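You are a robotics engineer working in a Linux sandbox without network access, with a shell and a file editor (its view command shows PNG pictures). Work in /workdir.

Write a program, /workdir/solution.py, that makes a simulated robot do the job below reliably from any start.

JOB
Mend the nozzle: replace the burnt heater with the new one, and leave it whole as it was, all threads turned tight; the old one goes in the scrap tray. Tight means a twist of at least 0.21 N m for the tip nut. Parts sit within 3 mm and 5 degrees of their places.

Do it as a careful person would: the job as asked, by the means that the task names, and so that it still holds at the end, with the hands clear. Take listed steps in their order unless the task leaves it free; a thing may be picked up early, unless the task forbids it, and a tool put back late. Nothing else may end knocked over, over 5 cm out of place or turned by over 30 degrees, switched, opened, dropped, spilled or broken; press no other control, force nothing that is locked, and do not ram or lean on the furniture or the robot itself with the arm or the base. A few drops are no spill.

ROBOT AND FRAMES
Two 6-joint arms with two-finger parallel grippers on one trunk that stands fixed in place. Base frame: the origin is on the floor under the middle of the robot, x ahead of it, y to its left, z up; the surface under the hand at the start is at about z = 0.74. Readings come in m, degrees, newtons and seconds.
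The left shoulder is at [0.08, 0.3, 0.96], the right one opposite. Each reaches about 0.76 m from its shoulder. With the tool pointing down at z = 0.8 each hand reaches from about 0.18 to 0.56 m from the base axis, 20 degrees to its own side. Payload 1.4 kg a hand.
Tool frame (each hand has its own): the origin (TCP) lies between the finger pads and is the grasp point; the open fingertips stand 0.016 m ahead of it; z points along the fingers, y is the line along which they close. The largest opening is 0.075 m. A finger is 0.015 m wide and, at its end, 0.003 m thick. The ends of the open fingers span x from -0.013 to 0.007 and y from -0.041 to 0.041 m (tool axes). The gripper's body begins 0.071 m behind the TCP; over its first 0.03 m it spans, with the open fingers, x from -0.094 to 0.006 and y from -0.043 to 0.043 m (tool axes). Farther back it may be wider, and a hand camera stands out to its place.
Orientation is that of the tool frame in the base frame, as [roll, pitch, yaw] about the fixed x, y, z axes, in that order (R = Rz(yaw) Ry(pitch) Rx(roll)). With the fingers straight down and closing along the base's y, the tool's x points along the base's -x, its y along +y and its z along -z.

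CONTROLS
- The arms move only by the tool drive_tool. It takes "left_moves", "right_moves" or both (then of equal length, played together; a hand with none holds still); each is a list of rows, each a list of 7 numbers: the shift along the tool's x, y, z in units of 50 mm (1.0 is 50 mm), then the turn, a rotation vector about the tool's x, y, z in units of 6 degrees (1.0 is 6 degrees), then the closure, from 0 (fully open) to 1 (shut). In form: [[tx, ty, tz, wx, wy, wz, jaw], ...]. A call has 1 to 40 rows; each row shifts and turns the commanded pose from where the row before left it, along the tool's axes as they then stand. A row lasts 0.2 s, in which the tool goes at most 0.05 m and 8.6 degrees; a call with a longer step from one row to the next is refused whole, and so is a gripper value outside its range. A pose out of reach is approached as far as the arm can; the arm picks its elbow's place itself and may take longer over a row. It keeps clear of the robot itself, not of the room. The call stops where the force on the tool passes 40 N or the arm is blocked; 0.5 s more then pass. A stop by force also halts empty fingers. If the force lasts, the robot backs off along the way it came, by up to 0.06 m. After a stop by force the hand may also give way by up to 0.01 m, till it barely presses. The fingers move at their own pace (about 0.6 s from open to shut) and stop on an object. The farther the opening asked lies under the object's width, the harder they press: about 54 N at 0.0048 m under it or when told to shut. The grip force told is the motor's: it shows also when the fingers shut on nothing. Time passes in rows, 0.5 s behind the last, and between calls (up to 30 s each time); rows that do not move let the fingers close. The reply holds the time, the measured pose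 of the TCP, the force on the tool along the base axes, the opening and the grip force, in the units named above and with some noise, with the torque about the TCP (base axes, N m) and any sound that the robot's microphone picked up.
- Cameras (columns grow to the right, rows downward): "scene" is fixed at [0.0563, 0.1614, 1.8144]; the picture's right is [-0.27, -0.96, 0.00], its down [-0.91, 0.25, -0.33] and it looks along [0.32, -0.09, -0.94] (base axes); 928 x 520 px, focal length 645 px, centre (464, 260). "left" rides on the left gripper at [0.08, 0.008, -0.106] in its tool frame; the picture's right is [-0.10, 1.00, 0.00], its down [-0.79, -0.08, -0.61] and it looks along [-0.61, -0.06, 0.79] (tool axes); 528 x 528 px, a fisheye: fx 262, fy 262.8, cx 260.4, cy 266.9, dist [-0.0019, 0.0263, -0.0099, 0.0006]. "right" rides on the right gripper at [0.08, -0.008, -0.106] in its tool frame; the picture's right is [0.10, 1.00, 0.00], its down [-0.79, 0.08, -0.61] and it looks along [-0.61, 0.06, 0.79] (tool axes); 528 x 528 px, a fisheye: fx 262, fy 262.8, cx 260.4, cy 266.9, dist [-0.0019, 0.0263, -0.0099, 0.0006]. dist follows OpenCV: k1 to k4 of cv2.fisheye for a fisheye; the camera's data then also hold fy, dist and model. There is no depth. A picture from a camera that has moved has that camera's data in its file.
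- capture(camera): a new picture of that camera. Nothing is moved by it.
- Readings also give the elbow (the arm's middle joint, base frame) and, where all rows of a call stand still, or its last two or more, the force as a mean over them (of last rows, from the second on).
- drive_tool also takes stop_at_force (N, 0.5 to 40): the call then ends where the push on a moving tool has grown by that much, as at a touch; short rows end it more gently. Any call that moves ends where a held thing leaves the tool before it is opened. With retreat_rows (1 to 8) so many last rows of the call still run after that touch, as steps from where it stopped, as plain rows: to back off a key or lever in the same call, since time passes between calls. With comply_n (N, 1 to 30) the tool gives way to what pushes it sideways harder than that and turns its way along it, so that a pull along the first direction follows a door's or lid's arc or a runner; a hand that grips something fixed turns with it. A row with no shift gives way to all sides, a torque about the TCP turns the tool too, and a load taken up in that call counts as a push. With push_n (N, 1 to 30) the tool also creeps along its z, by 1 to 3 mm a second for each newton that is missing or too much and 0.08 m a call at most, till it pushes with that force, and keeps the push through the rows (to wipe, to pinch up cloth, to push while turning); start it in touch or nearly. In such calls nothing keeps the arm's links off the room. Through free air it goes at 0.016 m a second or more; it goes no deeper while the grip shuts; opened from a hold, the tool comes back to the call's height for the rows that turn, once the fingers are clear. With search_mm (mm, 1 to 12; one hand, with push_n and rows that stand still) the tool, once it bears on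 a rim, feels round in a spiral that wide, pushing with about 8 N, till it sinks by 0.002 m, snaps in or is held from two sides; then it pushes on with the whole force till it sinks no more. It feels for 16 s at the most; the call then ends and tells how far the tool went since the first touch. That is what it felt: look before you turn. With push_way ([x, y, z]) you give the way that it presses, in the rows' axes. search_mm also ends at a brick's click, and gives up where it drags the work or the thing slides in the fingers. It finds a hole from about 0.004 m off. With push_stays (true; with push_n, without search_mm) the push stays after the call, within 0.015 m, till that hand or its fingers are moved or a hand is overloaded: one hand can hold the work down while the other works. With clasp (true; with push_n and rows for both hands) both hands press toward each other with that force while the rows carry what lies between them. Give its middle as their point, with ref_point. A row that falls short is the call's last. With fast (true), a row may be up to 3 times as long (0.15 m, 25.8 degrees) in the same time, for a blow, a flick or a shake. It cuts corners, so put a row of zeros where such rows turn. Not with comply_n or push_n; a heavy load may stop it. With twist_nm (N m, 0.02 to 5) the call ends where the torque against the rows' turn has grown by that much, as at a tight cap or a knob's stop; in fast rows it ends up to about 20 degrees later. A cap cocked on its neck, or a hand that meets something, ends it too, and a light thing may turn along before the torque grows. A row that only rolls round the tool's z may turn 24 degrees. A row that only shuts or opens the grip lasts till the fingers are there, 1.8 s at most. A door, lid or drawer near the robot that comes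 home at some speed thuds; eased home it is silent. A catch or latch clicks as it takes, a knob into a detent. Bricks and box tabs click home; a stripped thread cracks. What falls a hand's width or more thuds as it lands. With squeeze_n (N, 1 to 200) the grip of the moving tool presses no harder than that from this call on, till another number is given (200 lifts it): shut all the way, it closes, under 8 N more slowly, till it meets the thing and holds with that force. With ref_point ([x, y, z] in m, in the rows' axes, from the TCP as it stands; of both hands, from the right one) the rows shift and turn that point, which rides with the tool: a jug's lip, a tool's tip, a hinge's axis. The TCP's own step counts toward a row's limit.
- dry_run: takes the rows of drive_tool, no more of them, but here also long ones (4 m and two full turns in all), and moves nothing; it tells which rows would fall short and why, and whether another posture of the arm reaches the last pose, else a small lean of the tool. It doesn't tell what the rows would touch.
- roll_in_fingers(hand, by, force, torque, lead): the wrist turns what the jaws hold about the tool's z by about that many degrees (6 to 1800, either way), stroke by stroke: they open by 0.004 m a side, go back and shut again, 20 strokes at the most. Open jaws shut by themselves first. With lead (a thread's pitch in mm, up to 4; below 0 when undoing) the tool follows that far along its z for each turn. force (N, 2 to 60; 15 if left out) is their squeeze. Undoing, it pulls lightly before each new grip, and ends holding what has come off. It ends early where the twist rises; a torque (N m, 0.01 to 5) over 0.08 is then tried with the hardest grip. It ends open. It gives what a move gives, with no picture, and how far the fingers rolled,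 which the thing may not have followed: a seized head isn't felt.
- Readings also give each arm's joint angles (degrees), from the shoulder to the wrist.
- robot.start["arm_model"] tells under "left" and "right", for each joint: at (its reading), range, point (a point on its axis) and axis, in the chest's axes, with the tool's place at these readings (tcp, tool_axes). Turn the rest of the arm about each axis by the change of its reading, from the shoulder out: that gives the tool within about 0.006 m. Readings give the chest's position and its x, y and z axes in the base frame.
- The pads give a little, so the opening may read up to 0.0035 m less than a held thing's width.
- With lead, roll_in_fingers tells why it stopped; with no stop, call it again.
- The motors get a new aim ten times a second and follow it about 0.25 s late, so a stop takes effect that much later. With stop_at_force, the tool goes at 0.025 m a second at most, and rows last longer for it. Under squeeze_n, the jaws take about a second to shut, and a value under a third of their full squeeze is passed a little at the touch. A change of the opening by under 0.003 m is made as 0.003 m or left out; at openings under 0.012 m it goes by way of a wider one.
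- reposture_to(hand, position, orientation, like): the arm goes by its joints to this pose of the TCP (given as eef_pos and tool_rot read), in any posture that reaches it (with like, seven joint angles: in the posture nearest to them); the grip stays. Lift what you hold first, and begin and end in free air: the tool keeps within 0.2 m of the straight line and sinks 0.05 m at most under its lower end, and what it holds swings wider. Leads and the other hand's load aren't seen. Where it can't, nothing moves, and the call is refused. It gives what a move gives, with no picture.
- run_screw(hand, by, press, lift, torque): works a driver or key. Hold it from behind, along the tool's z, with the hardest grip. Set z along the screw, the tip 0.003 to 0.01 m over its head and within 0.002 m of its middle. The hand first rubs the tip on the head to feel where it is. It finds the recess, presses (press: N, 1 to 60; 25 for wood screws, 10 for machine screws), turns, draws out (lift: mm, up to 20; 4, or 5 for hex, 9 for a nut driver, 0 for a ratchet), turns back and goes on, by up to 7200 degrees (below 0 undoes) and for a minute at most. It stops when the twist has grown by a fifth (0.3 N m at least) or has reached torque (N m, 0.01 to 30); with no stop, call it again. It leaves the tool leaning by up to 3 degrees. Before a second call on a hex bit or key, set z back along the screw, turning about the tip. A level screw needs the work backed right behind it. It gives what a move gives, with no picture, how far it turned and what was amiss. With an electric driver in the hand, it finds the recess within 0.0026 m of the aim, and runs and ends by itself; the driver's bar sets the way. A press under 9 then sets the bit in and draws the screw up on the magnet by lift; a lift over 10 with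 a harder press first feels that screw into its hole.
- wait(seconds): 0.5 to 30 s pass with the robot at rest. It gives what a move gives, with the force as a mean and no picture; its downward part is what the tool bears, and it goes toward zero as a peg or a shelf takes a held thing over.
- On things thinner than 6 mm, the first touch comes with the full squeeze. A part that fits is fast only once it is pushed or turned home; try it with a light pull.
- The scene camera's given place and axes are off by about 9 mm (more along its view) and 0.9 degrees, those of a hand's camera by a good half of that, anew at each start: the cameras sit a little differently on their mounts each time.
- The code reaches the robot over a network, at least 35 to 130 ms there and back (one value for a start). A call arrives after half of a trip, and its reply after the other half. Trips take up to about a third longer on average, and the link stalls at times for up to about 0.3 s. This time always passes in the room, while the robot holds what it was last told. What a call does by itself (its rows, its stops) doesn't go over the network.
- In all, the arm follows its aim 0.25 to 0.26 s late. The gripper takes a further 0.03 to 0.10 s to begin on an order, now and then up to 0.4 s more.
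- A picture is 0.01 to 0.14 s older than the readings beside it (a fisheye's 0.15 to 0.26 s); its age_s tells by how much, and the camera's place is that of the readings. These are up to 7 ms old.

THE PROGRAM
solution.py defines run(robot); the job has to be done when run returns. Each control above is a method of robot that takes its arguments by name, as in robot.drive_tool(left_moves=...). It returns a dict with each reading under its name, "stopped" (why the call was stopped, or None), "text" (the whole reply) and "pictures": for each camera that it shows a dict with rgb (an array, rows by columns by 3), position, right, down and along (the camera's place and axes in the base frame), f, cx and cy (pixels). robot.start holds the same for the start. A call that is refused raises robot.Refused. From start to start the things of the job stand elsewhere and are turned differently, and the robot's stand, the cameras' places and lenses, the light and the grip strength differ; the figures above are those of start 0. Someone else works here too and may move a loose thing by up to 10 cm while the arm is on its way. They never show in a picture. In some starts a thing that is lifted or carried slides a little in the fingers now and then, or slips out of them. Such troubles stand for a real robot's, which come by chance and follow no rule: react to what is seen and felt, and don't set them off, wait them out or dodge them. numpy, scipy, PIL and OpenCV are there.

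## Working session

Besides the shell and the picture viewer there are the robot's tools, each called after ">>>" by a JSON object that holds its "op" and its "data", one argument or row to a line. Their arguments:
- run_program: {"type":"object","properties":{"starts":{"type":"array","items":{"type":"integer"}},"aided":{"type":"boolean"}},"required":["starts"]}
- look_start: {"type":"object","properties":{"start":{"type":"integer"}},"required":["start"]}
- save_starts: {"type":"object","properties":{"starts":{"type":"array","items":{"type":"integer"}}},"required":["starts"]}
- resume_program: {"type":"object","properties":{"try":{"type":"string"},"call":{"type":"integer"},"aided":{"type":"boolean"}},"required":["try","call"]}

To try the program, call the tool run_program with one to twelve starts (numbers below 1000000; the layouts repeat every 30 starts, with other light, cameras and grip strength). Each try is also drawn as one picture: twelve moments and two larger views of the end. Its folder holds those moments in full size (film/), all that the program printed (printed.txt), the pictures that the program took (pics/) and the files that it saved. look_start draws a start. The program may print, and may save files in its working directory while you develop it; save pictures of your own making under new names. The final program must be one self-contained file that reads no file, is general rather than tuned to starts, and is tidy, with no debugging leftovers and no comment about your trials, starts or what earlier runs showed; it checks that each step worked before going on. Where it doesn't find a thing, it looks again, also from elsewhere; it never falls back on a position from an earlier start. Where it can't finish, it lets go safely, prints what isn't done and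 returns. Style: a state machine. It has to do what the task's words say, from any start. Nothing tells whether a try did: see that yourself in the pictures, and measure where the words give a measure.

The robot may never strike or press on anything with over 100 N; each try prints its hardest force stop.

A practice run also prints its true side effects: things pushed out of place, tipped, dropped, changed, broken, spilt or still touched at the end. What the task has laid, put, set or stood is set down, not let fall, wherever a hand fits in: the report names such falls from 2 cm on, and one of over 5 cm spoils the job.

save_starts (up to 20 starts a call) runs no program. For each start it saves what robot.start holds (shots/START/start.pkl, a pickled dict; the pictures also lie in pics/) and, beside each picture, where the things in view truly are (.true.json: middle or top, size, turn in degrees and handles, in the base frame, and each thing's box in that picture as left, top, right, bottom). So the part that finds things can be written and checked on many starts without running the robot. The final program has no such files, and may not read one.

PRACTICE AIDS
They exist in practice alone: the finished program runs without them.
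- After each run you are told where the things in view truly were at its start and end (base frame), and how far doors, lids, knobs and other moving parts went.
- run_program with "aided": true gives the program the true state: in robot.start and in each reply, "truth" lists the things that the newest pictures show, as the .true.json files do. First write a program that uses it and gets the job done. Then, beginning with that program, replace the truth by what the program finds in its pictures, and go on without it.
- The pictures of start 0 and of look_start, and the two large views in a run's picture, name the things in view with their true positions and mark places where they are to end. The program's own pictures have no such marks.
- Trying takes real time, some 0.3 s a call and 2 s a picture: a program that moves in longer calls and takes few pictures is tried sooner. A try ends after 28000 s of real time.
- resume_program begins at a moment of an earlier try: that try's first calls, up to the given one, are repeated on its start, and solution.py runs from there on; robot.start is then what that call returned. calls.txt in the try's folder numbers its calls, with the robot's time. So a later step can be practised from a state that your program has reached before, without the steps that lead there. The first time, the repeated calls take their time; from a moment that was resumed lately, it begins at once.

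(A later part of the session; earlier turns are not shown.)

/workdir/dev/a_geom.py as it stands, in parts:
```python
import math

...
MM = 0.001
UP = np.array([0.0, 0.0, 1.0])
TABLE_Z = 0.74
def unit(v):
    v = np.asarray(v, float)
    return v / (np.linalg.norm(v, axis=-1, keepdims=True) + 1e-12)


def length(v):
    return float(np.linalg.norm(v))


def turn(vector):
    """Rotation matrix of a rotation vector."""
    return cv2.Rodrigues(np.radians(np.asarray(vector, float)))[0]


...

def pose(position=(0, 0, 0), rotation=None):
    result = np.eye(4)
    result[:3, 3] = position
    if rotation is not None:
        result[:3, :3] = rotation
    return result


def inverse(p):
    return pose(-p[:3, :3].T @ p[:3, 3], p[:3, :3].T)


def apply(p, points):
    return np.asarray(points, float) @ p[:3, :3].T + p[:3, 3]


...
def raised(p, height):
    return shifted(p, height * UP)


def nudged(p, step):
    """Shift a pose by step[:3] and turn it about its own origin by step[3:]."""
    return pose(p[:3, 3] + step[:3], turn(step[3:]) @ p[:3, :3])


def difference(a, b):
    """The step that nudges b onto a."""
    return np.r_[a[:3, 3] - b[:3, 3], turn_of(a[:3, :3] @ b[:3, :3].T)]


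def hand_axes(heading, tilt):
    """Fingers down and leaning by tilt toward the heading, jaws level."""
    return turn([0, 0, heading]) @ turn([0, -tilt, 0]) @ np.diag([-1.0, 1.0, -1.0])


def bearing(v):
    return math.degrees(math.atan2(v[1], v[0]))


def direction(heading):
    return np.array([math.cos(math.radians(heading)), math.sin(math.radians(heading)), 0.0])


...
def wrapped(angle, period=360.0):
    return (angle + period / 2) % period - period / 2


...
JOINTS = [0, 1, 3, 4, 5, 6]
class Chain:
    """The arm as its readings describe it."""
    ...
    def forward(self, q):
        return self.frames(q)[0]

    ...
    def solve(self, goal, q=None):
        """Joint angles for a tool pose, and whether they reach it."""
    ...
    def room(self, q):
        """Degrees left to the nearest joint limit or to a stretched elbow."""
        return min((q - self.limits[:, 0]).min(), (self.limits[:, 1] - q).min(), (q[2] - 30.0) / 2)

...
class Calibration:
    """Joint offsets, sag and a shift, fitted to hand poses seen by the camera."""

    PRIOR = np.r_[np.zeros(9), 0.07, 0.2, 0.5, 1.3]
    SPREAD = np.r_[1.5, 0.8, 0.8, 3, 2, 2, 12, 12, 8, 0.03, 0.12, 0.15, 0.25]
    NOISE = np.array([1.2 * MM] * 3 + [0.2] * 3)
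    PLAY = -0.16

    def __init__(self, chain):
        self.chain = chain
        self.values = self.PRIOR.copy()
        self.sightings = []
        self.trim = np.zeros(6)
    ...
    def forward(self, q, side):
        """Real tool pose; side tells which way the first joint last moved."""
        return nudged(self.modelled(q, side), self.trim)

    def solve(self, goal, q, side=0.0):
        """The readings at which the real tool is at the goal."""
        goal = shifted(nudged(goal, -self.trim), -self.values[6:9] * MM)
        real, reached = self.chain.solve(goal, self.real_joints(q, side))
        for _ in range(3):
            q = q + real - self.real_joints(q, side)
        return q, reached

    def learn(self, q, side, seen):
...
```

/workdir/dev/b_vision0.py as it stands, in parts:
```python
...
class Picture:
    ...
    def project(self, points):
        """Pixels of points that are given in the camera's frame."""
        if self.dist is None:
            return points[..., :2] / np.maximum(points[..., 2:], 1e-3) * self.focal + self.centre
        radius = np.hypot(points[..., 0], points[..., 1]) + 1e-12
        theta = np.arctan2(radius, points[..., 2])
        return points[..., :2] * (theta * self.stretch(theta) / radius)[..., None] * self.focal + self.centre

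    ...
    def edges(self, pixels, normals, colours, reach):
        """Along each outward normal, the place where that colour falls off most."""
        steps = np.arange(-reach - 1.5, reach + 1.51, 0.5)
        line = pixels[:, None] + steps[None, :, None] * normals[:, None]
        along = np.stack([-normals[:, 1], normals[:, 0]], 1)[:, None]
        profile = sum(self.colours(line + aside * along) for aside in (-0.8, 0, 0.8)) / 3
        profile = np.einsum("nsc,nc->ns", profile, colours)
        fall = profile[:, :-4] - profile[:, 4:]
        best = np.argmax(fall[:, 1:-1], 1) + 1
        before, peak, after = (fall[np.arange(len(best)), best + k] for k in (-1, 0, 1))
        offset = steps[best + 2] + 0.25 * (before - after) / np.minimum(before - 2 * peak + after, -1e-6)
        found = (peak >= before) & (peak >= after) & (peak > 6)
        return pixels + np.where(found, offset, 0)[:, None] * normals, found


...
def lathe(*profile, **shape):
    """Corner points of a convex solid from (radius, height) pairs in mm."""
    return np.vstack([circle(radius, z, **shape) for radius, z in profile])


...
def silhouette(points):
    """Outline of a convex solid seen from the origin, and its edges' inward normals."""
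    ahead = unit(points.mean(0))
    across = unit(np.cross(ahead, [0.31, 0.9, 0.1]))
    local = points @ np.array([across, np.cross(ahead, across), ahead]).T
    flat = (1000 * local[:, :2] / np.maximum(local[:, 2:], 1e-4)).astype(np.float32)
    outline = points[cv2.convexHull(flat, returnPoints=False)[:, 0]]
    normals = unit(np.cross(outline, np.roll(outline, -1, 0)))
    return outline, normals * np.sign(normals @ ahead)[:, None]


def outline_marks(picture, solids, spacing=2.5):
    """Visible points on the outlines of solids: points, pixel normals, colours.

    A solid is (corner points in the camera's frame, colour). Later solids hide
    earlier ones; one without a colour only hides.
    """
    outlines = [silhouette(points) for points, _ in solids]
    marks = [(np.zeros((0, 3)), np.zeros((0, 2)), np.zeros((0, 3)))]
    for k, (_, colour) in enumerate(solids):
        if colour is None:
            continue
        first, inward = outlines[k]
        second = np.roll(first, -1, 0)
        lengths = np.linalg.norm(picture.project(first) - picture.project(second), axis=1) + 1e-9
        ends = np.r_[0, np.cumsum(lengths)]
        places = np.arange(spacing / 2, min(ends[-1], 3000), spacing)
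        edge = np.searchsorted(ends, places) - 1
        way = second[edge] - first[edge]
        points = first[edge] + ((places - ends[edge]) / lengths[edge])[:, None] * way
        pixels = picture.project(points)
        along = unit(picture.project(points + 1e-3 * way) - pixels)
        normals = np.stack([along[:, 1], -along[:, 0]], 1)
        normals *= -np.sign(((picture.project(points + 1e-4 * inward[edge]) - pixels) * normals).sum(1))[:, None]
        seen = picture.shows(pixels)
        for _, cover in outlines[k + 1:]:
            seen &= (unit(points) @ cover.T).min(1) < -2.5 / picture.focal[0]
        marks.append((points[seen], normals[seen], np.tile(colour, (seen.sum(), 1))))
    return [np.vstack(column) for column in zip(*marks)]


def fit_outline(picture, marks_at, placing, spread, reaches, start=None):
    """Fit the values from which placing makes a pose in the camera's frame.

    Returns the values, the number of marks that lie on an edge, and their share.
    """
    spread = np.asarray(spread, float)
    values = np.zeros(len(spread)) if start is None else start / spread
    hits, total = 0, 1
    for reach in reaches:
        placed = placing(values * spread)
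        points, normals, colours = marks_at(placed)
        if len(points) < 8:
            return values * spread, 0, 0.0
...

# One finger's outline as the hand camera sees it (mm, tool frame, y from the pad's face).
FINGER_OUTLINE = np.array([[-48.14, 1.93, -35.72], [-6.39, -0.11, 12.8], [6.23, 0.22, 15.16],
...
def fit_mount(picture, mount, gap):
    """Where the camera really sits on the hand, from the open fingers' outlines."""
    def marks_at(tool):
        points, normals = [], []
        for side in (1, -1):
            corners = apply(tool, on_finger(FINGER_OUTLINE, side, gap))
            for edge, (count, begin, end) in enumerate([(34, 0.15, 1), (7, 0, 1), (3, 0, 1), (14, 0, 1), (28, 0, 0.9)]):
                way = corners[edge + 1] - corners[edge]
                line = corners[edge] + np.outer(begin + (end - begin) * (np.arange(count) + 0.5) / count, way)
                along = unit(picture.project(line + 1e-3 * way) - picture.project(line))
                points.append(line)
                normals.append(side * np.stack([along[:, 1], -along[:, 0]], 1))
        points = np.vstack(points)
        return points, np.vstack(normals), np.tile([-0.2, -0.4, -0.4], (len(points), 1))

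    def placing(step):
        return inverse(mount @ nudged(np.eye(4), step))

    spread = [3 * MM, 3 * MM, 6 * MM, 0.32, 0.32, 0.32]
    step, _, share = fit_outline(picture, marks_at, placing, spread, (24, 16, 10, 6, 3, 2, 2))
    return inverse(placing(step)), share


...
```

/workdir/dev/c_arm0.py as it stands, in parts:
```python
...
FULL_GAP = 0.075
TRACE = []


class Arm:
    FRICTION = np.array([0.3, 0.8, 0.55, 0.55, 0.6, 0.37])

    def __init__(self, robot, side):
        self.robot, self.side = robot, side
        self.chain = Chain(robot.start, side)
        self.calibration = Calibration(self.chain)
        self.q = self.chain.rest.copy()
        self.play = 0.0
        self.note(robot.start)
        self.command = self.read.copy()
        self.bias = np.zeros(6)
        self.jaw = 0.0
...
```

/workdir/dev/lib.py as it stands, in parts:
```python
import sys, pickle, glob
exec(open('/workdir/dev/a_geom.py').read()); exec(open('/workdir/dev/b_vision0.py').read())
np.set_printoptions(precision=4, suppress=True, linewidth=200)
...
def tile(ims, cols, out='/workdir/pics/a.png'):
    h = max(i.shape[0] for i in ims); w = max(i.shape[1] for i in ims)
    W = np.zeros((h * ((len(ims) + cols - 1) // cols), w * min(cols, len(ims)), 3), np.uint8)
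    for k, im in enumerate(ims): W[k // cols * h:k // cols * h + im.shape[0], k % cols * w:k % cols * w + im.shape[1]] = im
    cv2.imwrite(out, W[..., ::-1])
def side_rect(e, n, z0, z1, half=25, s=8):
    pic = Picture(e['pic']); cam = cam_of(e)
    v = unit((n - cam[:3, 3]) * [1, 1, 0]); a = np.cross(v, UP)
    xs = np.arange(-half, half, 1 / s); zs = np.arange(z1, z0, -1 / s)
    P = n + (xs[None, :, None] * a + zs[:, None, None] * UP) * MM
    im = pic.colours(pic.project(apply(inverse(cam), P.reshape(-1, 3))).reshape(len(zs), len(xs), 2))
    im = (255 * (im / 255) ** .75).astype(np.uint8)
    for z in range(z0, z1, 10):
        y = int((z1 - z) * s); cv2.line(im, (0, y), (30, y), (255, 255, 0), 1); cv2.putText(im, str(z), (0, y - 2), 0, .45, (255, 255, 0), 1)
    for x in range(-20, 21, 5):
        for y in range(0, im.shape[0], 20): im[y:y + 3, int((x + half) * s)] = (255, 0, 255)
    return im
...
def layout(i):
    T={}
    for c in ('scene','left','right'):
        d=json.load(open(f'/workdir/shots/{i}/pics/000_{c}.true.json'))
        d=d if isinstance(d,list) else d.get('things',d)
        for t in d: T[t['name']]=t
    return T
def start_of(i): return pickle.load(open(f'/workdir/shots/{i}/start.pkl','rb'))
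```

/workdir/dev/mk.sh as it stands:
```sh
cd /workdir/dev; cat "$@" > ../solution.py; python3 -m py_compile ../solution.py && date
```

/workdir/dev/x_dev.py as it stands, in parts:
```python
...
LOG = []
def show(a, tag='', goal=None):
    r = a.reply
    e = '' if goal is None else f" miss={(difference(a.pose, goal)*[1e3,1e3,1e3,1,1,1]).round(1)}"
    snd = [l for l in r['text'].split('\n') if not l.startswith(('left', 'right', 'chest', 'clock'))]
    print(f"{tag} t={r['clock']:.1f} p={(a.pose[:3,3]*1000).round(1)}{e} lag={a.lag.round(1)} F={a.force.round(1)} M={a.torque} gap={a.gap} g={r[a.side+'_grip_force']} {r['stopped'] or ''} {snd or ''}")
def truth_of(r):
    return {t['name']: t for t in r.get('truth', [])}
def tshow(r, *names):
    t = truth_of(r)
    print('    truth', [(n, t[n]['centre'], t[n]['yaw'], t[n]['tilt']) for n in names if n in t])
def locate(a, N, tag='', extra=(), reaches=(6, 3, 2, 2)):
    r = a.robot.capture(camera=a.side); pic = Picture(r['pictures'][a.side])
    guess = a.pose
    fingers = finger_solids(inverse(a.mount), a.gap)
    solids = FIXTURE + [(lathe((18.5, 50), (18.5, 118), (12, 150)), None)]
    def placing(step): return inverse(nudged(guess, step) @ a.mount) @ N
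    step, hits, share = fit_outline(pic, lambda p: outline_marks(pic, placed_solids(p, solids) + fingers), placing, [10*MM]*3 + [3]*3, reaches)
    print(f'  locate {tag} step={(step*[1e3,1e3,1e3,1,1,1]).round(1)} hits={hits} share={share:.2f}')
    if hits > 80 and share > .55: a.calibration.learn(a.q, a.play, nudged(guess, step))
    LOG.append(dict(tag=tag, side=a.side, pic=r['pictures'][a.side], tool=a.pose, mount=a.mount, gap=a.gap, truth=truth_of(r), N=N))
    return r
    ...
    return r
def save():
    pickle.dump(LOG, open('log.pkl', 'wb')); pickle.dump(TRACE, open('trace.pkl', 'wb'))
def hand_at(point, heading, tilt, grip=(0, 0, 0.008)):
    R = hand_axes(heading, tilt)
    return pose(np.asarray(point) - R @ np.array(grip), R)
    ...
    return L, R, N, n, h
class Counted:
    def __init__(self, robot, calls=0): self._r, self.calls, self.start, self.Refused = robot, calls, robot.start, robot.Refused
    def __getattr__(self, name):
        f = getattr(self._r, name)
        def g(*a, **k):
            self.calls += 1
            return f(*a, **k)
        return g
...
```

View /workdir/pics/a.png

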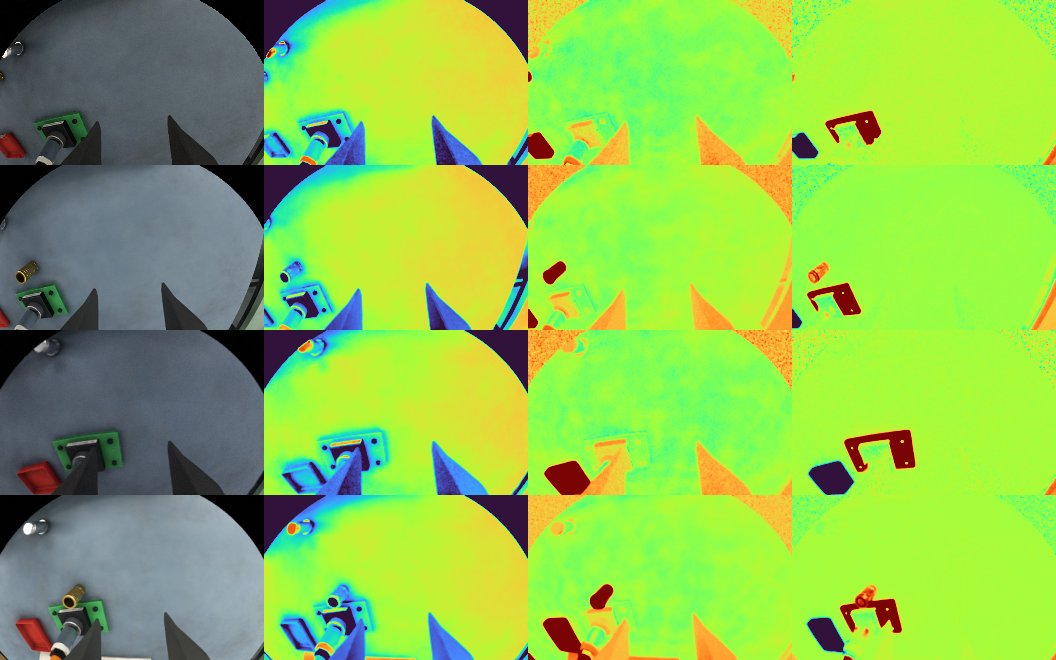

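```bash
cd /workdir/dev; cat > b_vision.py <<'EOF'
# ---------------------------------------------------------------------------
# Pictures, and fitting the outlines of known shapes to them
# ---------------------------------------------------------------------------
# What falls off from inside a shape to outside it; ANY is any change of colour.
GREEN = np.array([-0.3, 1.0, -0.7])
DARK = np.array([-0.3, -0.6, -0.1])
COPPER = np.array([0.8, -0.1, -0.9])
ANY = np.zeros(3)

CELL = 4 * MM
FLOOR = np.stack(np.meshgrid(np.arange(0.16, 0.92, CELL), np.arange(-0.56, 0.62, CELL), [TABLE_Z]), -1)[:, :, 0]


class Picture:
    """A hand camera's picture; pose is the camera's place in the room."""

    def __init__(self, data):
        self.rgb = np.asarray(data["rgb"], np.float32)
        axes = np.array([data["right"], data["down"], data["along"]], float).T
        self.pose = pose(data["position"], Rotation.from_matrix(axes).as_matrix())
        self.focal = np.array([data["f"], data.get("fy", data["f"])], float)
        self.centre = np.array([data["cx"], data["cy"]], float)
        self.dist = np.array(data["dist"], float)
        self.size = np.array(self.rgb.shape[1::-1])
        self.covers = []

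    def project(self, points):
        """Pixels of points that are given in the camera's frame."""
        radius = np.hypot(points[..., 0], points[..., 1]) + 1e-12
        theta = np.arctan2(radius, points[..., 2])
        k, t2 = self.dist, theta * theta
        theta = theta * (1 + t2 * (k[0] + t2 * (k[1] + t2 * (k[2] + t2 * k[3]))))
        pixels = points[..., :2] * (theta / radius)[..., None] * self.focal + self.centre
        return np.where(points[..., 2:] > 0, pixels, -1000.0)

    def pixels(self, points):
        """Pixels of points that are given in the room."""
        return self.project(apply(inverse(self.pose), points))

    def shows(self, pixels, margin=5):
        inside = (pixels > margin).all(-1) & (pixels < self.size - 1 - margin).all(-1)
        return inside & (np.linalg.norm(pixels - self.size / 2, axis=-1) < 0.525 * self.size[0] - margin)

    @cached_property
    def open_view(self):
        """1 where the picture shows the room, 0 where the hand or its load is."""
        view = self.shows(np.stack(np.meshgrid(*map(np.arange, self.size)), -1)).astype(np.float32)
        for points, _ in self.covers:
            corners = silhouette(points)[0]
            ways = np.roll(corners, -1, 0) - corners
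            line = corners[:, None] + np.linspace(0, 1, 8)[:, None] * ways[:, None]
            cv2.fillPoly(view, [np.round(self.project(line.reshape(-1, 3))).astype(np.int32)], 0)
        return cv2.erode(view, np.ones((7, 7), np.uint8))

    @cached_property
    def tones(self):
        """Lightness, warmth and greenness, each as a logarithm against the table's colour."""
        pixels = self.pixels(FLOOR[20:-20:3, 15:100:3])
        colours = sample(self.rgb, pixels)[sample(self.open_view, pixels) > 0.5]
        table = np.median(colours if len(colours) > 50 else self.rgb.reshape(-1, 3), 0)
        ratio = np.log((cv2.GaussianBlur(self.rgb, (0, 0), 0.8) + 8) / (table + 8))
        red, green, blue = ratio.transpose(2, 0, 1)
        return np.dstack([(red + green + blue) / 3, red - blue, green - (red + blue) / 2])

    @cached_property
    def grain(self):
        """The direction of edges as (cos, sin) of twice their normal's angle, short where faint."""
        smooth = cv2.GaussianBlur(np.log(self.rgb + 25), (0, 0), 0.9)
        dx, dy = cv2.Sobel(smooth, cv2.CV_32F, 1, 0), cv2.Sobel(smooth, cv2.CV_32F, 0, 1)
        tensor = np.dstack([(dx * dx).sum(2), (dy * dy).sum(2), (dx * dy).sum(2)])
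        xx, yy, xy = cv2.GaussianBlur(tensor, (0, 0), 1.0).transpose(2, 0, 1)
        return np.dstack([xx - yy, 2 * xy]) * (self.open_view / (xx + yy + 0.04))[..., None]

    def edges(self, pixels, normals, colours, reach):
        """Along each outward normal, the place where that colour falls off most."""
        steps = np.arange(-reach - 1.5, reach + 1.51, 0.5)
        line = pixels[:, None] + steps[None, :, None] * normals[:, None]
        along = np.stack([-normals[:, 1], normals[:, 0]], 1)[:, None]
        profile = sum(sample(self.rgb, line + aside * along) for aside in (-0.8, 0, 0.8)) / 3
        change = profile[:, :-4] - profile[:, 4:]
        fall = np.where(colours.any(1)[:, None], np.einsum("nsc,nc->ns", change, colours),
                        np.linalg.norm(change, axis=2) * 0.7)
        best = np.argmax(fall[:, 1:-1], 1) + 1
        before, peak, after = (fall[np.arange(len(best)), best + k] for k in (-1, 0, 1))
        offset = steps[best + 2] + 0.25 * (before - after) / np.minimum(before - 2 * peak + after, -1e-6)
        found = (peak >= before) & (peak >= after) & (peak > 6)
        return pixels + np.where(found, offset, 0)[:, None] * normals, found


def sample(image, pixels):
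    """Values of an image at a two-dimensional array of pixels."""
    pixels = np.asarray(pixels, np.float32)
    return cv2.remap(np.asarray(image, np.float32), pixels[..., 0], pixels[..., 1], cv2.INTER_LINEAR)


def circle(radius, z, corners=36, centre=(0, 0)):
    angles = np.arange(corners) * 2 * math.pi / corners
    return np.stack([centre[0] + radius * np.cos(angles), centre[1] + radius * np.sin(angles),
                     np.full(corners, float(z))], 1) * MM


def lathe(*profile, **shape):
    """Corner points of a convex solid from (radius, height) pairs in mm."""
    return np.vstack([circle(radius, z, **shape) for radius, z in profile])


def block(half_x, half_y, low, high):
    return np.array([[x, y, z] for z in (low, high) for x in (-half_x, half_x) for y in (-half_y, half_y)]) * MM


def placed_solids(where, solids):
    return [(apply(where, points), colour) for points, colour in solids]


def silhouette(points):
    """Outline of a convex solid seen from the origin, and its edges' inward normals."""
    ahead = unit(points.mean(0))
    across = unit(np.cross(ahead, [0.31, 0.9, 0.1]))
    local = points @ np.array([across, np.cross(ahead, across), ahead]).T
    flat = (1000 * local[:, :2] / np.maximum(local[:, 2:], 1e-4)).astype(np.float32)
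    outline = points[cv2.convexHull(flat, returnPoints=False)[:, 0]]
    normals = unit(np.cross(outline, np.roll(outline, -1, 0)))
    return outline, normals * np.sign(normals @ ahead)[:, None]


def outline_marks(picture, solids, spacing=2.5):
    """Visible points on the outlines of solids: points, pixel normals, colours.

    A solid is (corner points in the camera's frame, colour). Later solids hide
    earlier ones; one without a colour only hides.
    """
    outlines = [silhouette(points) for points, _ in solids]
    marks = [(np.zeros((0, 3)), np.zeros((0, 2)), np.zeros((0, 3)))]
    for k, (corners, colour) in enumerate(solids):
        if colour is None or corners[:, 2].min() <= 0:
            continue
        first, inward = outlines[k]
        second = np.roll(first, -1, 0)
        lengths = np.linalg.norm(picture.project(first) - picture.project(second), axis=1) + 1e-9
        ends = np.r_[0, np.cumsum(lengths)]
        places = np.arange(spacing / 2, min(ends[-1], 3000), spacing)
        edge = np.searchsorted(ends, places) - 1
        way = second[edge] - first[edge]
        points = first[edge] + ((places - ends[edge]) / lengths[edge])[:, None] * way
        pixels = picture.project(points)
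        along = unit(picture.project(points + 1e-3 * way) - pixels)
        normals = np.stack([along[:, 1], -along[:, 0]], 1)
        normals *= -np.sign(((picture.project(points + 1e-4 * inward[edge]) - pixels) * normals).sum(1))[:, None]
        seen = picture.shows(pixels)
        for _, cover in outlines[k + 1:]:
            seen &= (unit(points) @ cover.T).min(1) < -2.5 / picture.focal[0]
        marks.append((points[seen], normals[seen], np.tile(colour, (seen.sum(), 1))))
    return [np.vstack(column) for column in zip(*marks)]


def fit_outline(picture, marks_at, placing, spread, reaches):
    """Fit the values from which placing makes a pose in the camera's frame.

    Returns the values, the number of marks that lie on an edge, and their share.
    """
    spread = np.asarray(spread, float)
    values = np.zeros(len(spread))
    hits, total = 0, 1
    for reach in reaches:
        placed = placing(values * spread)
        points, normals, colours = marks_at(placed)
        if len(points) < 8:
            return values * spread, 0, 0.0
        pixels, found = picture.edges(picture.project(points), normals, colours, reach)
        own = apply(inverse(placed), points)[found]
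        pixels, normals, total = pixels[found], normals[found], len(points)
        soft = max(0.35, reach / 6)

        def misses(v):
            return ((picture.project(apply(placing(v * spread), own)) - pixels) * normals).sum(1)

        for _ in range(5):
            miss = misses(values)
            jac = np.stack([(misses(values + 1e-3 * e) - miss) / 1e-3 for e in np.eye(len(values))], 1)
            weight = 1 / (soft ** 2 + miss ** 2) / 4
            normal = jac.T @ (jac * weight[:, None]) + np.eye(len(values))
            values = values - np.linalg.solve(normal, jac.T @ (weight * miss) + values)
        hits = int((np.abs(misses(values)) < 0.8).sum())
    return values * spread, hits, hits / total


# One finger's outline as the hand camera sees it (mm, tool frame, y from the pad's face).
FINGER_OUTLINE = np.array([[-48.14, 1.93, -35.72], [-6.39, -0.11, 12.8], [6.23, 0.22, 15.16],
                           [7.43, 2.59, 14.4], [7.61, 7.4, -13.24], [7.53, 23.43, -51.61]]) * MM
FINGER_TIP = np.vstack([FINGER_OUTLINE[1:5], np.array([[7.5, 0, -13], [-29, 1, -13], [-29, 7, -13]]) * MM])
FINGER_ROOT = np.vstack([FINGER_OUTLINE[[0, 4, 5]], np.array([[7.5, 0, -13], [-29, 1, -13], [7.5, 2, -70],
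                                                              [7.5, 26, -70], [-75, 2, -70], [-75, 26, -70]]) * MM])
PALM = block(52, 60, -85, -58) + [-42 * MM, 0, 0]


def on_finger(points, side, gap):
    return points * [1, side, 1] + [0, side * gap / 2, 0]


def hand_solids(gap):
    """The hand in the tool's frame, as solids that hide things."""
    fingers = [on_finger(piece, side, gap) for side in (1, -1) for piece in (FINGER_TIP, FINGER_ROOT)]
    return [(points, None) for points in fingers + [PALM]]


def fit_mount(picture, mount, gap):
    """Where the camera really sits on the hand, from the open fingers' outlines."""
    def marks_at(tool):
        points, normals = [], []
        for side in (1, -1):
            corners = apply(tool, on_finger(FINGER_OUTLINE, side, gap))
            for edge, (count, begin, end) in enumerate([(34, 0.15, 1), (7, 0, 1), (3, 0, 1), (14, 0, 1), (28, 0, 0.9)]):
                way = corners[edge + 1] - corners[edge]
                line = corners[edge] + np.outer(begin + (end - begin) * (np.arange(count) + 0.5) / count, way)
                along = unit(picture.project(line + 1e-3 * way) - picture.project(line))
                points.append(line)
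                normals.append(side * np.stack([along[:, 1], -along[:, 0]], 1))
        points = np.vstack(points)
        return points, np.vstack(normals), np.tile([-0.2, -0.4, -0.4], (len(points), 1))

    def placing(step):
        return inverse(mount @ nudged(np.eye(4), step))

    spread = [3 * MM, 3 * MM, 6 * MM, 0.32, 0.32, 0.32]
    step, _, share = fit_outline(picture, marks_at, placing, spread, (24, 16, 10, 6, 3, 2, 2))
    return inverse(placing(step)), share


EOF
cat > c_things.py <<'EOF'
# ---------------------------------------------------------------------------
# The things of the job, and how they are found
# ---------------------------------------------------------------------------
# The fixture, in a frame on the post's axis at the table's level.
FIXTURE = ([(block(44.8, 75, 0, 9.9), GREEN)]
           + [(lathe((6.3, 10), (6.3, 16), corners=6, centre=(x, y)), DARK) for x in (-28, 28) for y in (-58.15, 58.15)]
           + [(block(35.7, 35.7, 10, 30.2), DARK), (lathe((24, 30), (24, 50)), None)])
STACK = [(lathe((18.5, 50), (18.5, 118), (12, 150)), None)]
BARE_TIP = [(lathe((18.5, 50), (18.5, 131)), None), (lathe((6, 131), (6, 140), (0.4, 151)), COPPER)]
POST_TOP = 151 * MM
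STUD_TOP = 131 * MM


def find_slab(picture, mask, size, height, hollow=0.0):
    """Pose of a flat rectangular thing of one colour, and the share of it that shows."""
    seen = sample(mask * picture.open_view, picture.pixels(FLOOR + height * UP))
    reach = np.arange(-28, 29) * CELL
    around = np.stack(np.meshgrid(reach, reach), -1)
    best = (None, 0.0)
    for yaw in range(0, 180, 6):
        local = np.abs(around @ turn([0, 0, yaw])[:2, :2])
        beyond = (local - np.array(size) / 2).max(-1)
        inside = (beyond < 0) & (local.max(-1) >= hollow / 2)
        pattern = (inside * 1.0 - ((beyond > 0) & (beyond < 0.02))) / inside.sum()
        score = cv2.filter2D(seen, -1, pattern.astype(np.float32), borderType=cv2.BORDER_CONSTANT)
        cell = np.unravel_index(score.argmax(), score.shape)
        if score[cell] > best[1]:
            best = (pose(FLOOR[cell], turn([0, 0, yaw])), float(score[cell]))
    return best


def find_plate(picture):
    _, warmth, green = picture.tones.transpose(2, 0, 1)
    return find_slab(picture, (green > 0.25) & (warmth < 0.5), (0.09, 0.15), 0.01, hollow=0.072)


def find_tray(picture):
    _, warmth, green = picture.tones.transpose(2, 0, 1)
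    return find_slab(picture, (green < -0.15) & (warmth > 0.6), (0.13, 0.1), 0.016)


def fit_hand(picture, hand, mount, fixture, solids, reaches):
    """The hand's real pose from the fixture's outline, or None where that doesn't show."""
    def placing(step):
        return inverse(nudged(hand, step) @ mount) @ fixture

    def marks_at(where):
        return outline_marks(picture, placed_solids(where, FIXTURE + solids) + picture.covers)

    step, hits, share = fit_outline(picture, marks_at, placing, [10 * MM] * 3 + [3] * 3, reaches)
    picture.report = (step, hits, share)
    return nudged(hand, step) if hits > 90 and share > 0.62 else None


EOF
sed -i 's/^import math$/import math\nfrom functools import cached_property/; /least_squares/d' a_geom.py
sed -i 's/SPREAD = np.r_\[1.5, 0.8, 0.8, 3, 2, 2, 12, 12, 8,/SPREAD = np.r_[3, 0.8, 0.8, 3, 2, 2, 20, 20, 10,/' a_geom.py
sed -i "s#exec(open('/workdir/dev/b_vision0.py').read())#exec(open('/workdir/dev/b_vision.py').read()); exec(open('/workdir/dev/c_things.py').read())#; s/pic\.colours(/sample(pic.rgb, /g" lib.py
cat > t2.py <<'EOF'
from lib import *
import time
for i in range(30):
    s=start_of(i); T=layout(i); out=[]
    for side in ('left','right'):
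        pic = Picture(s['pictures'][side])
        read = pose(s[side+'_eef_pos'], Rotation.from_euler('xyz', s[side+'_tool_rot'], degrees=True).as_matrix())
        mount, sh = fit_mount(pic, inverse(read)@pic.pose, .075); pic.pose = read@mount; pic.covers = placed_solids(inverse(mount), hand_solids(.075))
        t0=time.time(); p, sc = find_plate(pic); t, st = find_tray(pic)
        o=f'{side} plate {sc:.2f}'
        if p is not None and sc>.3:
            h=fit_hand(pic, read, mount, p, STACK, (16,10,6,4,3,2,2)); o+=f" {((p[:2,3]-T['tip cap']['centre'][:2])*1e3).round()} {pic.report[1]} {pic.report[2]:.2f}"
        o+=f' tray {st:.2f}'
        if t is not None and st>.3: o+=f" {((t[:2,3]-T['scrap tray']['centre'][:2])*1e3).round()}"
        out.append(o)
    print(i, ' | '.join(out), f'{time.time()-t0:.2f}')
EOF
python3 t2.py
```

```text
0 left plate 0.54 [-4.  8.] 149 0.94 tray 0.73 [12. 48.] | right plate 0.49 [-4. -8.] 85 0.87 tray 0.45 [-12.   0.] 0.24
1 left plate 0.42 [  0. -10.] 137 0.81 tray 0.41 [ 17. -15.] | right plate 0.53 [-12. -10.] 98 0.78 tray 0.73 [-19.   9.] 0.24
2 left plate 0.54 [-8. -2.] 142 0.88 tray 0.49 [ 4. 30.] | right plate 0.53 [-16. -30.] 108 0.85 tray 0.73 [  4. -34.] 0.24
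3 left plate 0.52 [16. -8.] 118 0.84 tray 0.74 [60. 12.] | right plate 0.47 [ 12. -24.] 38 0.28 tray 0.37 [12. 40.] 0.26
4 left plate 0.59 [-12.  -4.] 159 0.90 tray 0.56 [ 2. 11.] | right plate 0.46 [-28. -36.] 77 0.74 tray 0.90 [-14.  -5.] 0.25
5 left plate 0.57 [ -8. -16.] 229 0.90 tray 0.66 [ -8. -10.] | right plate 0.26 tray 0.72 [12. 30.] 0.21
6 left plate 0.59 [-8.  0.] 160 0.90 tray 0.56 [-13. -24.] | right plate 0.46 [-24.   0.] 76 0.82 tray 0.70 [-29.  40.] 0.25
7 left plate 0.47 [8. 6.] 134 0.85 tray 0.18 | right plate 0.54 [  8. -18.] 104 0.83 tray 0.65 [-12.   9.] 0.25
8 left plate 0.51 [-16.  14.] 139 0.79 tray 0.85 [-29.  36.] | right plate 0.43 [-24. -38.] 54 0.64 tray 0.86 [-25.  -8.] 0.25
9 left plate 0.61 [-24.   8.] 146 0.79 tray 0.70 [-42.  41.] | right plate 0.54 [ -4. -20.] 92 0.84 tray 0.72 [-22.  17.] 0.26
10 left plate 0.55 [-8.  0.] 128 0.81 tray 0.52 [ 4. 36.] | right plate 0.46 [-20. -24.] 93 0.93 tray 0.53 [ 4. 28.] 0.26
11 left plate 0.47 [16. -8.] 105 0.77 tray 0.61 [ 73. -14.] | right plate 0.46 [-28. -12.] 83 0.86 tray 0.75 [-11.  10.] 0.25
12 left plate 0.51 [  4. -14.] 138 0.86 tray 0.78 [15.  3.] | right plate 0.41 [-16. -10.] 68 0.94 tray 0.76 [-5. -9.] 0.25
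13 left plate 0.58 [-16.  -4.] 141 0.84 tray 0.71 [-34.   2.] | right plate 0.42 [ 4. -4.] 76 0.78 tray 0.75 [-6. 18.] 0.26
14 left plate 0.43 [  8. -10.] 149 0.88 tray 0.17 | right plate 0.52 [-12.   2.] 109 0.89 tray 0.53 [  8. -46.] 0.26
15 left plate 0.58 [ 0. -4.] 147 0.84 tray 0.74 [ 15. -25.] | right plate 0.39 [-44. -28.] 55 0.56 tray 0.77 [-45.  -5.] 0.25
16 left plate 0.58 [-8. -4.] 144 0.87 tray 0.69 [16.  2.] | right plate 0.47 [-12.   0.] 84 0.90 tray 0.74 [-24.  14.] 0.25
17 left plate 0.56 [-16.  16.] 128 0.80 tray 0.65 [-3. 47.] | right plate 0.49 [ 4. -8.] 79 0.84 tray 0.76 [ 9. 15.] 0.25
18 left plate 0.47 [12.  0.] 116 0.87 tray 0.72 [36. 36.] | right plate 0.50 [-12. -20.] 85 0.89 tray 0.47 [-8.  0.] 0.26
19 left plate 0.55 [-4. -8.] 158 0.91 tray 0.50 [ 9. 21.] | right plate 0.48 [36. -4.] 76 0.75 tray 0.73 [17. 29.] 0.25
20 left plate 0.39 [ -8. -14.] 65 0.39 tray 0.53 [26. -4.] | right plate 0.52 [-8.  6.] 100 0.84 tray 0.76 [-6. 28.] 0.25
21 left plate 0.46 [-4.  2.] 139 0.83 tray 0.33 [28. 14.] | right plate 0.54 [  4. -10.] 101 0.80 tray 0.64 [  8. -42.] 0.25
22 left plate 0.50 [ -4. -18.] 129 0.82 tray 0.72 [ 25. -70.] | right plate 0.22 tray 0.78 [-39.  14.] 0.22
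23 left plate 0.53 [ 8. -4.] 134 0.85 tray 0.70 [36. 28.] | right plate 0.53 [ 12. -32.] 91 0.78 tray 0.46 [  0. -12.] 0.25
24 left plate 0.36 [ 4. -6.] 142 0.86 tray 0.72 [ 8. 14.] | right plate 0.43 [  8. -22.] 67 0.85 tray 0.63 [ 4. 10.] 0.25
25 left plate 0.70 [-8. -8.] 217 0.87 tray 0.72 [  2. -49.] | right plate 0.35 [-48. -20.] 32 0.58 tray 0.73 [-10.  -9.] 0.25
26 left plate 0.62 [  0. -12.] 214 0.86 tray 0.69 [-9. 15.] | right plate 0.41 [-24. -48.] 23 0.43 tray 0.71 [  7. -25.] 0.24
27 left plate 0.48 [4. 6.] 139 0.86 tray 0.42 [  2. -36.] | right plate 0.50 [ 8. -6.] 96 0.76 tray 0.67 [ 6. 28.] 0.24
28 left plate 0.52 [-24.  -6.] 172 0.96 tray 0.77 [-29. -22.] | right plate 0.38 [-12. -38.] 25 0.27 tray 0.73 [31. 46.] 0.24
29 left plate 0.56 [-8. -8.] 165 0.89 tray 0.80 [3. 8.] | right plate 0.51 [ -8. -36.] 85 0.77 tray 0.86 [ -5. -12.] 0.23
```

```bash
cd /workdir/dev; cat > d_arm.py <<'EOF'
# ---------------------------------------------------------------------------
# One arm: friction-compensated moves of the real hand
# ---------------------------------------------------------------------------
FULL_GAP = 0.075
GRIP_POINT = np.array([0.0, 0.0, 7 * MM])


class Trouble(Exception):
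    """A step didn't work; the text says what was seen or felt."""


def hand_at(point, heading, tilt):
    """The tool pose that has the middle of the pads at a point."""
    axes = hand_axes(heading, tilt)
    return pose(np.asarray(point) - axes @ GRIP_POINT, axes)


class Arm:
    FRICTION = np.array([0.3, 0.8, 0.55, 0.55, 0.6, 0.37])

    def __init__(self, robot, side):
        self.robot, self.side = robot, side
        self.chain = Chain(robot.start, side)
        self.calibration = Calibration(self.chain)
        self.base = self.chain.points[0]
        self.q = self.chain.rest.copy()
        self.play = 0.0
        self.note(robot.start)
        self.command = self.read.copy()
        self.jaw = 0.0
        picture = Picture(robot.start["pictures"][side])
        self.mount = fit_mount(picture, inverse(self.read) @ picture.pose, self.gap)[0]

    def note(self, reply):
        side = self.side
        rotation = Rotation.from_euler("xyz", reply[side + "_tool_rot"], degrees=True).as_matrix()
        self.read = pose(reply[side + "_eef_pos"], rotation)
        before = self.q
        self.q = self.chain.solve(self.read, np.array(reply[side + "_joint angles"])[JOINTS])[0]
        self.play = float(np.clip(self.play + (self.q[0] - before[0]) / abs(Calibration.PLAY), -1, 1))
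        self.gap = reply[side + "_finger_gap"]
        self.force = np.array(reply[side + "_wrist_force"], float)
        self.torque = np.array(reply[side + "_torque"], float)
        self.reply = reply

    @property
    def pose(self):
        return self.calibration.forward(self.q, self.play)

    @property
    def lag(self):
        return self.chain.solve(self.command, self.q)[0] - self.q

    def heading_to(self, point):
        return bearing(point - self.base)

    def joints_for(self, goal, near=None, room=2.0):
        """Joint readings that put the real hand at the goal, or None if it is out of reach."""
        q, reached = self.calibration.solve(goal, self.q if near is None else near, self.play)
        return q if reached and self.chain.room(q) >= room else None

    def send(self, commands, rest=0, **options):
        """Play commanded tool poses, one row each (more where a step is long)."""
        rows = []
        scale = 3 if options.get("fast") else 1
        for goal in commands:
            step = difference(goal, self.command)
            count = math.ceil(max(length(step[:3]) / 0.045, length(step[3:]) / 8.2, 1e-6) / scale)
            for _ in range(count):
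                axes = self.command[:3, :3].T
                rows.append([*(axes @ step[:3] / count / 0.05).tolist(), *(axes @ step[3:] / count / 6).tolist(), self.jaw])
                self.command = nudged(self.command, step / count)
        rows += [[0.0] * 6 + [self.jaw]] * rest
        for first in range(0, len(rows), 40):
            self.note(self.robot.drive_tool(**{self.side + "_moves": rows[first:first + 40]}, **options))
            if self.reply["stopped"]:
                self.command = self.read.copy()
                return False
        return True

    def line(self, goals, step=0.03, swing=7.5):
        """Joint readings along straight lines of the real hand through the goals."""
        here, path = self.pose, [self.q]
        for goal in goals:
            way = difference(goal, here)
            count = max(1, math.ceil(length(way[:3]) / step), math.ceil(length(way[3:]) / swing))
            for k in range(1, count + 1):
                path.append(self.joints_for(nudged(here, way * k / count), path[-1], room=0.0))
                if path[-1] is None:
                    raise Trouble(f"the {self.side} hand can't reach {goal[:3, 3].round(3)}")
            here = goal
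        return path[1:]

    def follow(self, path, rest=0, **options):
        """Follow joint readings, each joint led by what its friction takes."""
        commands, before = [], self.q
        start = self.q
        for q in path:
            lead = self.FRICTION * np.clip((q - before) / 0.12, -1, 1)
            commands.append(self.chain.forward(q + lead))
            before = q
        done = self.send(commands, rest, **options)
        TRACE.append(dict(side=self.side, path=np.array(path), start=start, q=self.q, command=self.chain.solve(self.command, self.q)[0], gap=self.gap, force=self.force, stopped=self.reply["stopped"]))
        return done

    def move(self, *goals, step=0.03, swing=7.5, **options):
        return self.follow(self.line(goals, step, swing), **options)

    def settle(self, goal, within=0.7 * MM, tries=6):
        for _ in range(tries):
            if length((goal - self.pose)[:3, 3]) < within and length(difference(goal, self.pose)[3:]) < 0.8:
                return True
            self.move(goal)
        return False

    def set_gap(self, gap, **options):
        self.jaw = float(np.clip(1 - gap / FULL_GAP, 0, 1))
        return self.send([], 1, **options)

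    def photo(self):
        reply = self.robot.capture(camera=self.side)
        picture = Picture(reply["pictures"][self.side])
        picture.pose = self.pose @ self.mount
        picture.covers = placed_solids(inverse(self.mount), hand_solids(self.gap))
        picture.reply = reply
        return picture


EOF
python3 - <<'EOF'
s=open('/workdir/dev/x_dev.py').read()
i=s.index('def locate('); j=s.index('def save()')
s=s[:i]+'''TRACE = []
def keep(a, pic, tag, **more):
    LOG.append(dict(tag=tag, side=a.side, pic=pic.reply['pictures'][a.side], tool=a.pose, mount=a.mount, gap=a.gap, truth=truth_of(pic.reply), **more))
def locate(a, N, tag='', solids=None, reaches=(12, 8, 5, 3, 2, 2)):
    pic = a.photo()
    seen = fit_hand(pic, a.pose, a.mount, N, STACK if solids is None else solids, reaches)
    step, hits, share = pic.report
    print(f'  locate {tag} step={(step*[1e3,1e3,1e3,1,1,1]).round(1)} hits={hits} share={share:.2f}')
    if seen is not None: a.calibration.learn(a.q, a.play, seen)
    pic.pose = a.pose @ a.mount
    keep(a, pic, tag, N=N, ok=seen is not None)
    return pic
def shot(a, tag=''):
    pic = a.photo(); keep(a, pic, tag); return pic
'''+s[j:]
i=s.index('def hand_at('); j=s.index('class Counted')
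s=s[:i]+s[j:]
s=s.replace("def tshow(r, *names):\n    t = truth_of(r)","def tshow(r, *names):\n    t = truth_of(r.reply)")
open('/workdir/dev/x_dev.py','w').write(s)
EOF
cat > e9.py <<'EOF'
def body(robot):
    L, R = Arm(robot, 'left'), Arm(robot, 'right')
    R.move(raised(R.pose, 0.07), hand_at([0.33, -0.42, 0.955], -24, 10))
    L.move(raised(L.pose, 0.07), hand_at([0.38, 0.22, 0.955], -15, 15), rest=1)
    pic = L.photo(); guess, score = find_plate(pic)
    seen = fit_hand(pic, L.pose, L.mount, guess, STACK, (16, 10, 6, 4, 3, 2, 2)); print(score, pic.report)
    off = difference(L.pose, seen) * [1, 1, 0, 0, 0, 1]
    back = nudged(seen, off) @ inverse(seen); N = back @ guess
    L.calibration.learn(L.q, L.play, back @ seen); keep(L, pic, 'first', N=N, ok=True)
    n = N[:3, 3]; h = L.heading_to(n); print('N', n, bearing(N[:3, 0]))
    for dh, back in ((0, 0.06), (55, 0.02), (-45, 0.02), (0, 0.0)):
        L.move(hand_at(n + [0, 0, 0.2] - back * direction(h + dh), h + dh, 22), rest=1); locate(L, N, f's{dh}', reaches=(20, 12, 8, 5, 3, 2, 2))
    L.move(hand_at([0.33, 0.42, 0.955], 24, 10))
    R.move(hand_at([0.38, -0.22, 0.955], 15, 15), rest=1)
    pic = R.photo(); guess, score = find_plate(pic)
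    guess = pose(guess[:3, 3], turn([0, 0, bearing(N[:3, 0]) + wrapped(bearing(guess[:3, 0]) - bearing(N[:3, 0]), 180)]))
    seen = fit_hand(pic, R.pose, R.mount, guess, STACK, (16, 10, 6, 4, 3, 2, 2)); print(score, pic.report)
    if seen is not None: R.calibration.learn(R.q, R.play, N @ inverse(guess) @ seen)
    keep(R, pic, 'first', N=N, ok=seen is not None)
    hr = R.heading_to(n)
    for dh, back in ((20, 0.12), (-25, 0.12)):
        R.move(hand_at(n + [0, 0, 0.2] - back * direction(hr), hr + dh, 22), rest=1); locate(R, N, f's{dh}', reaches=(20, 12, 8, 5, 3, 2, 2))
EOF
sh mk.sh a_geom.py b_vision.py c_things.py d_arm.py x_dev.py e9.py
```

```text
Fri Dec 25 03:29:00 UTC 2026
```

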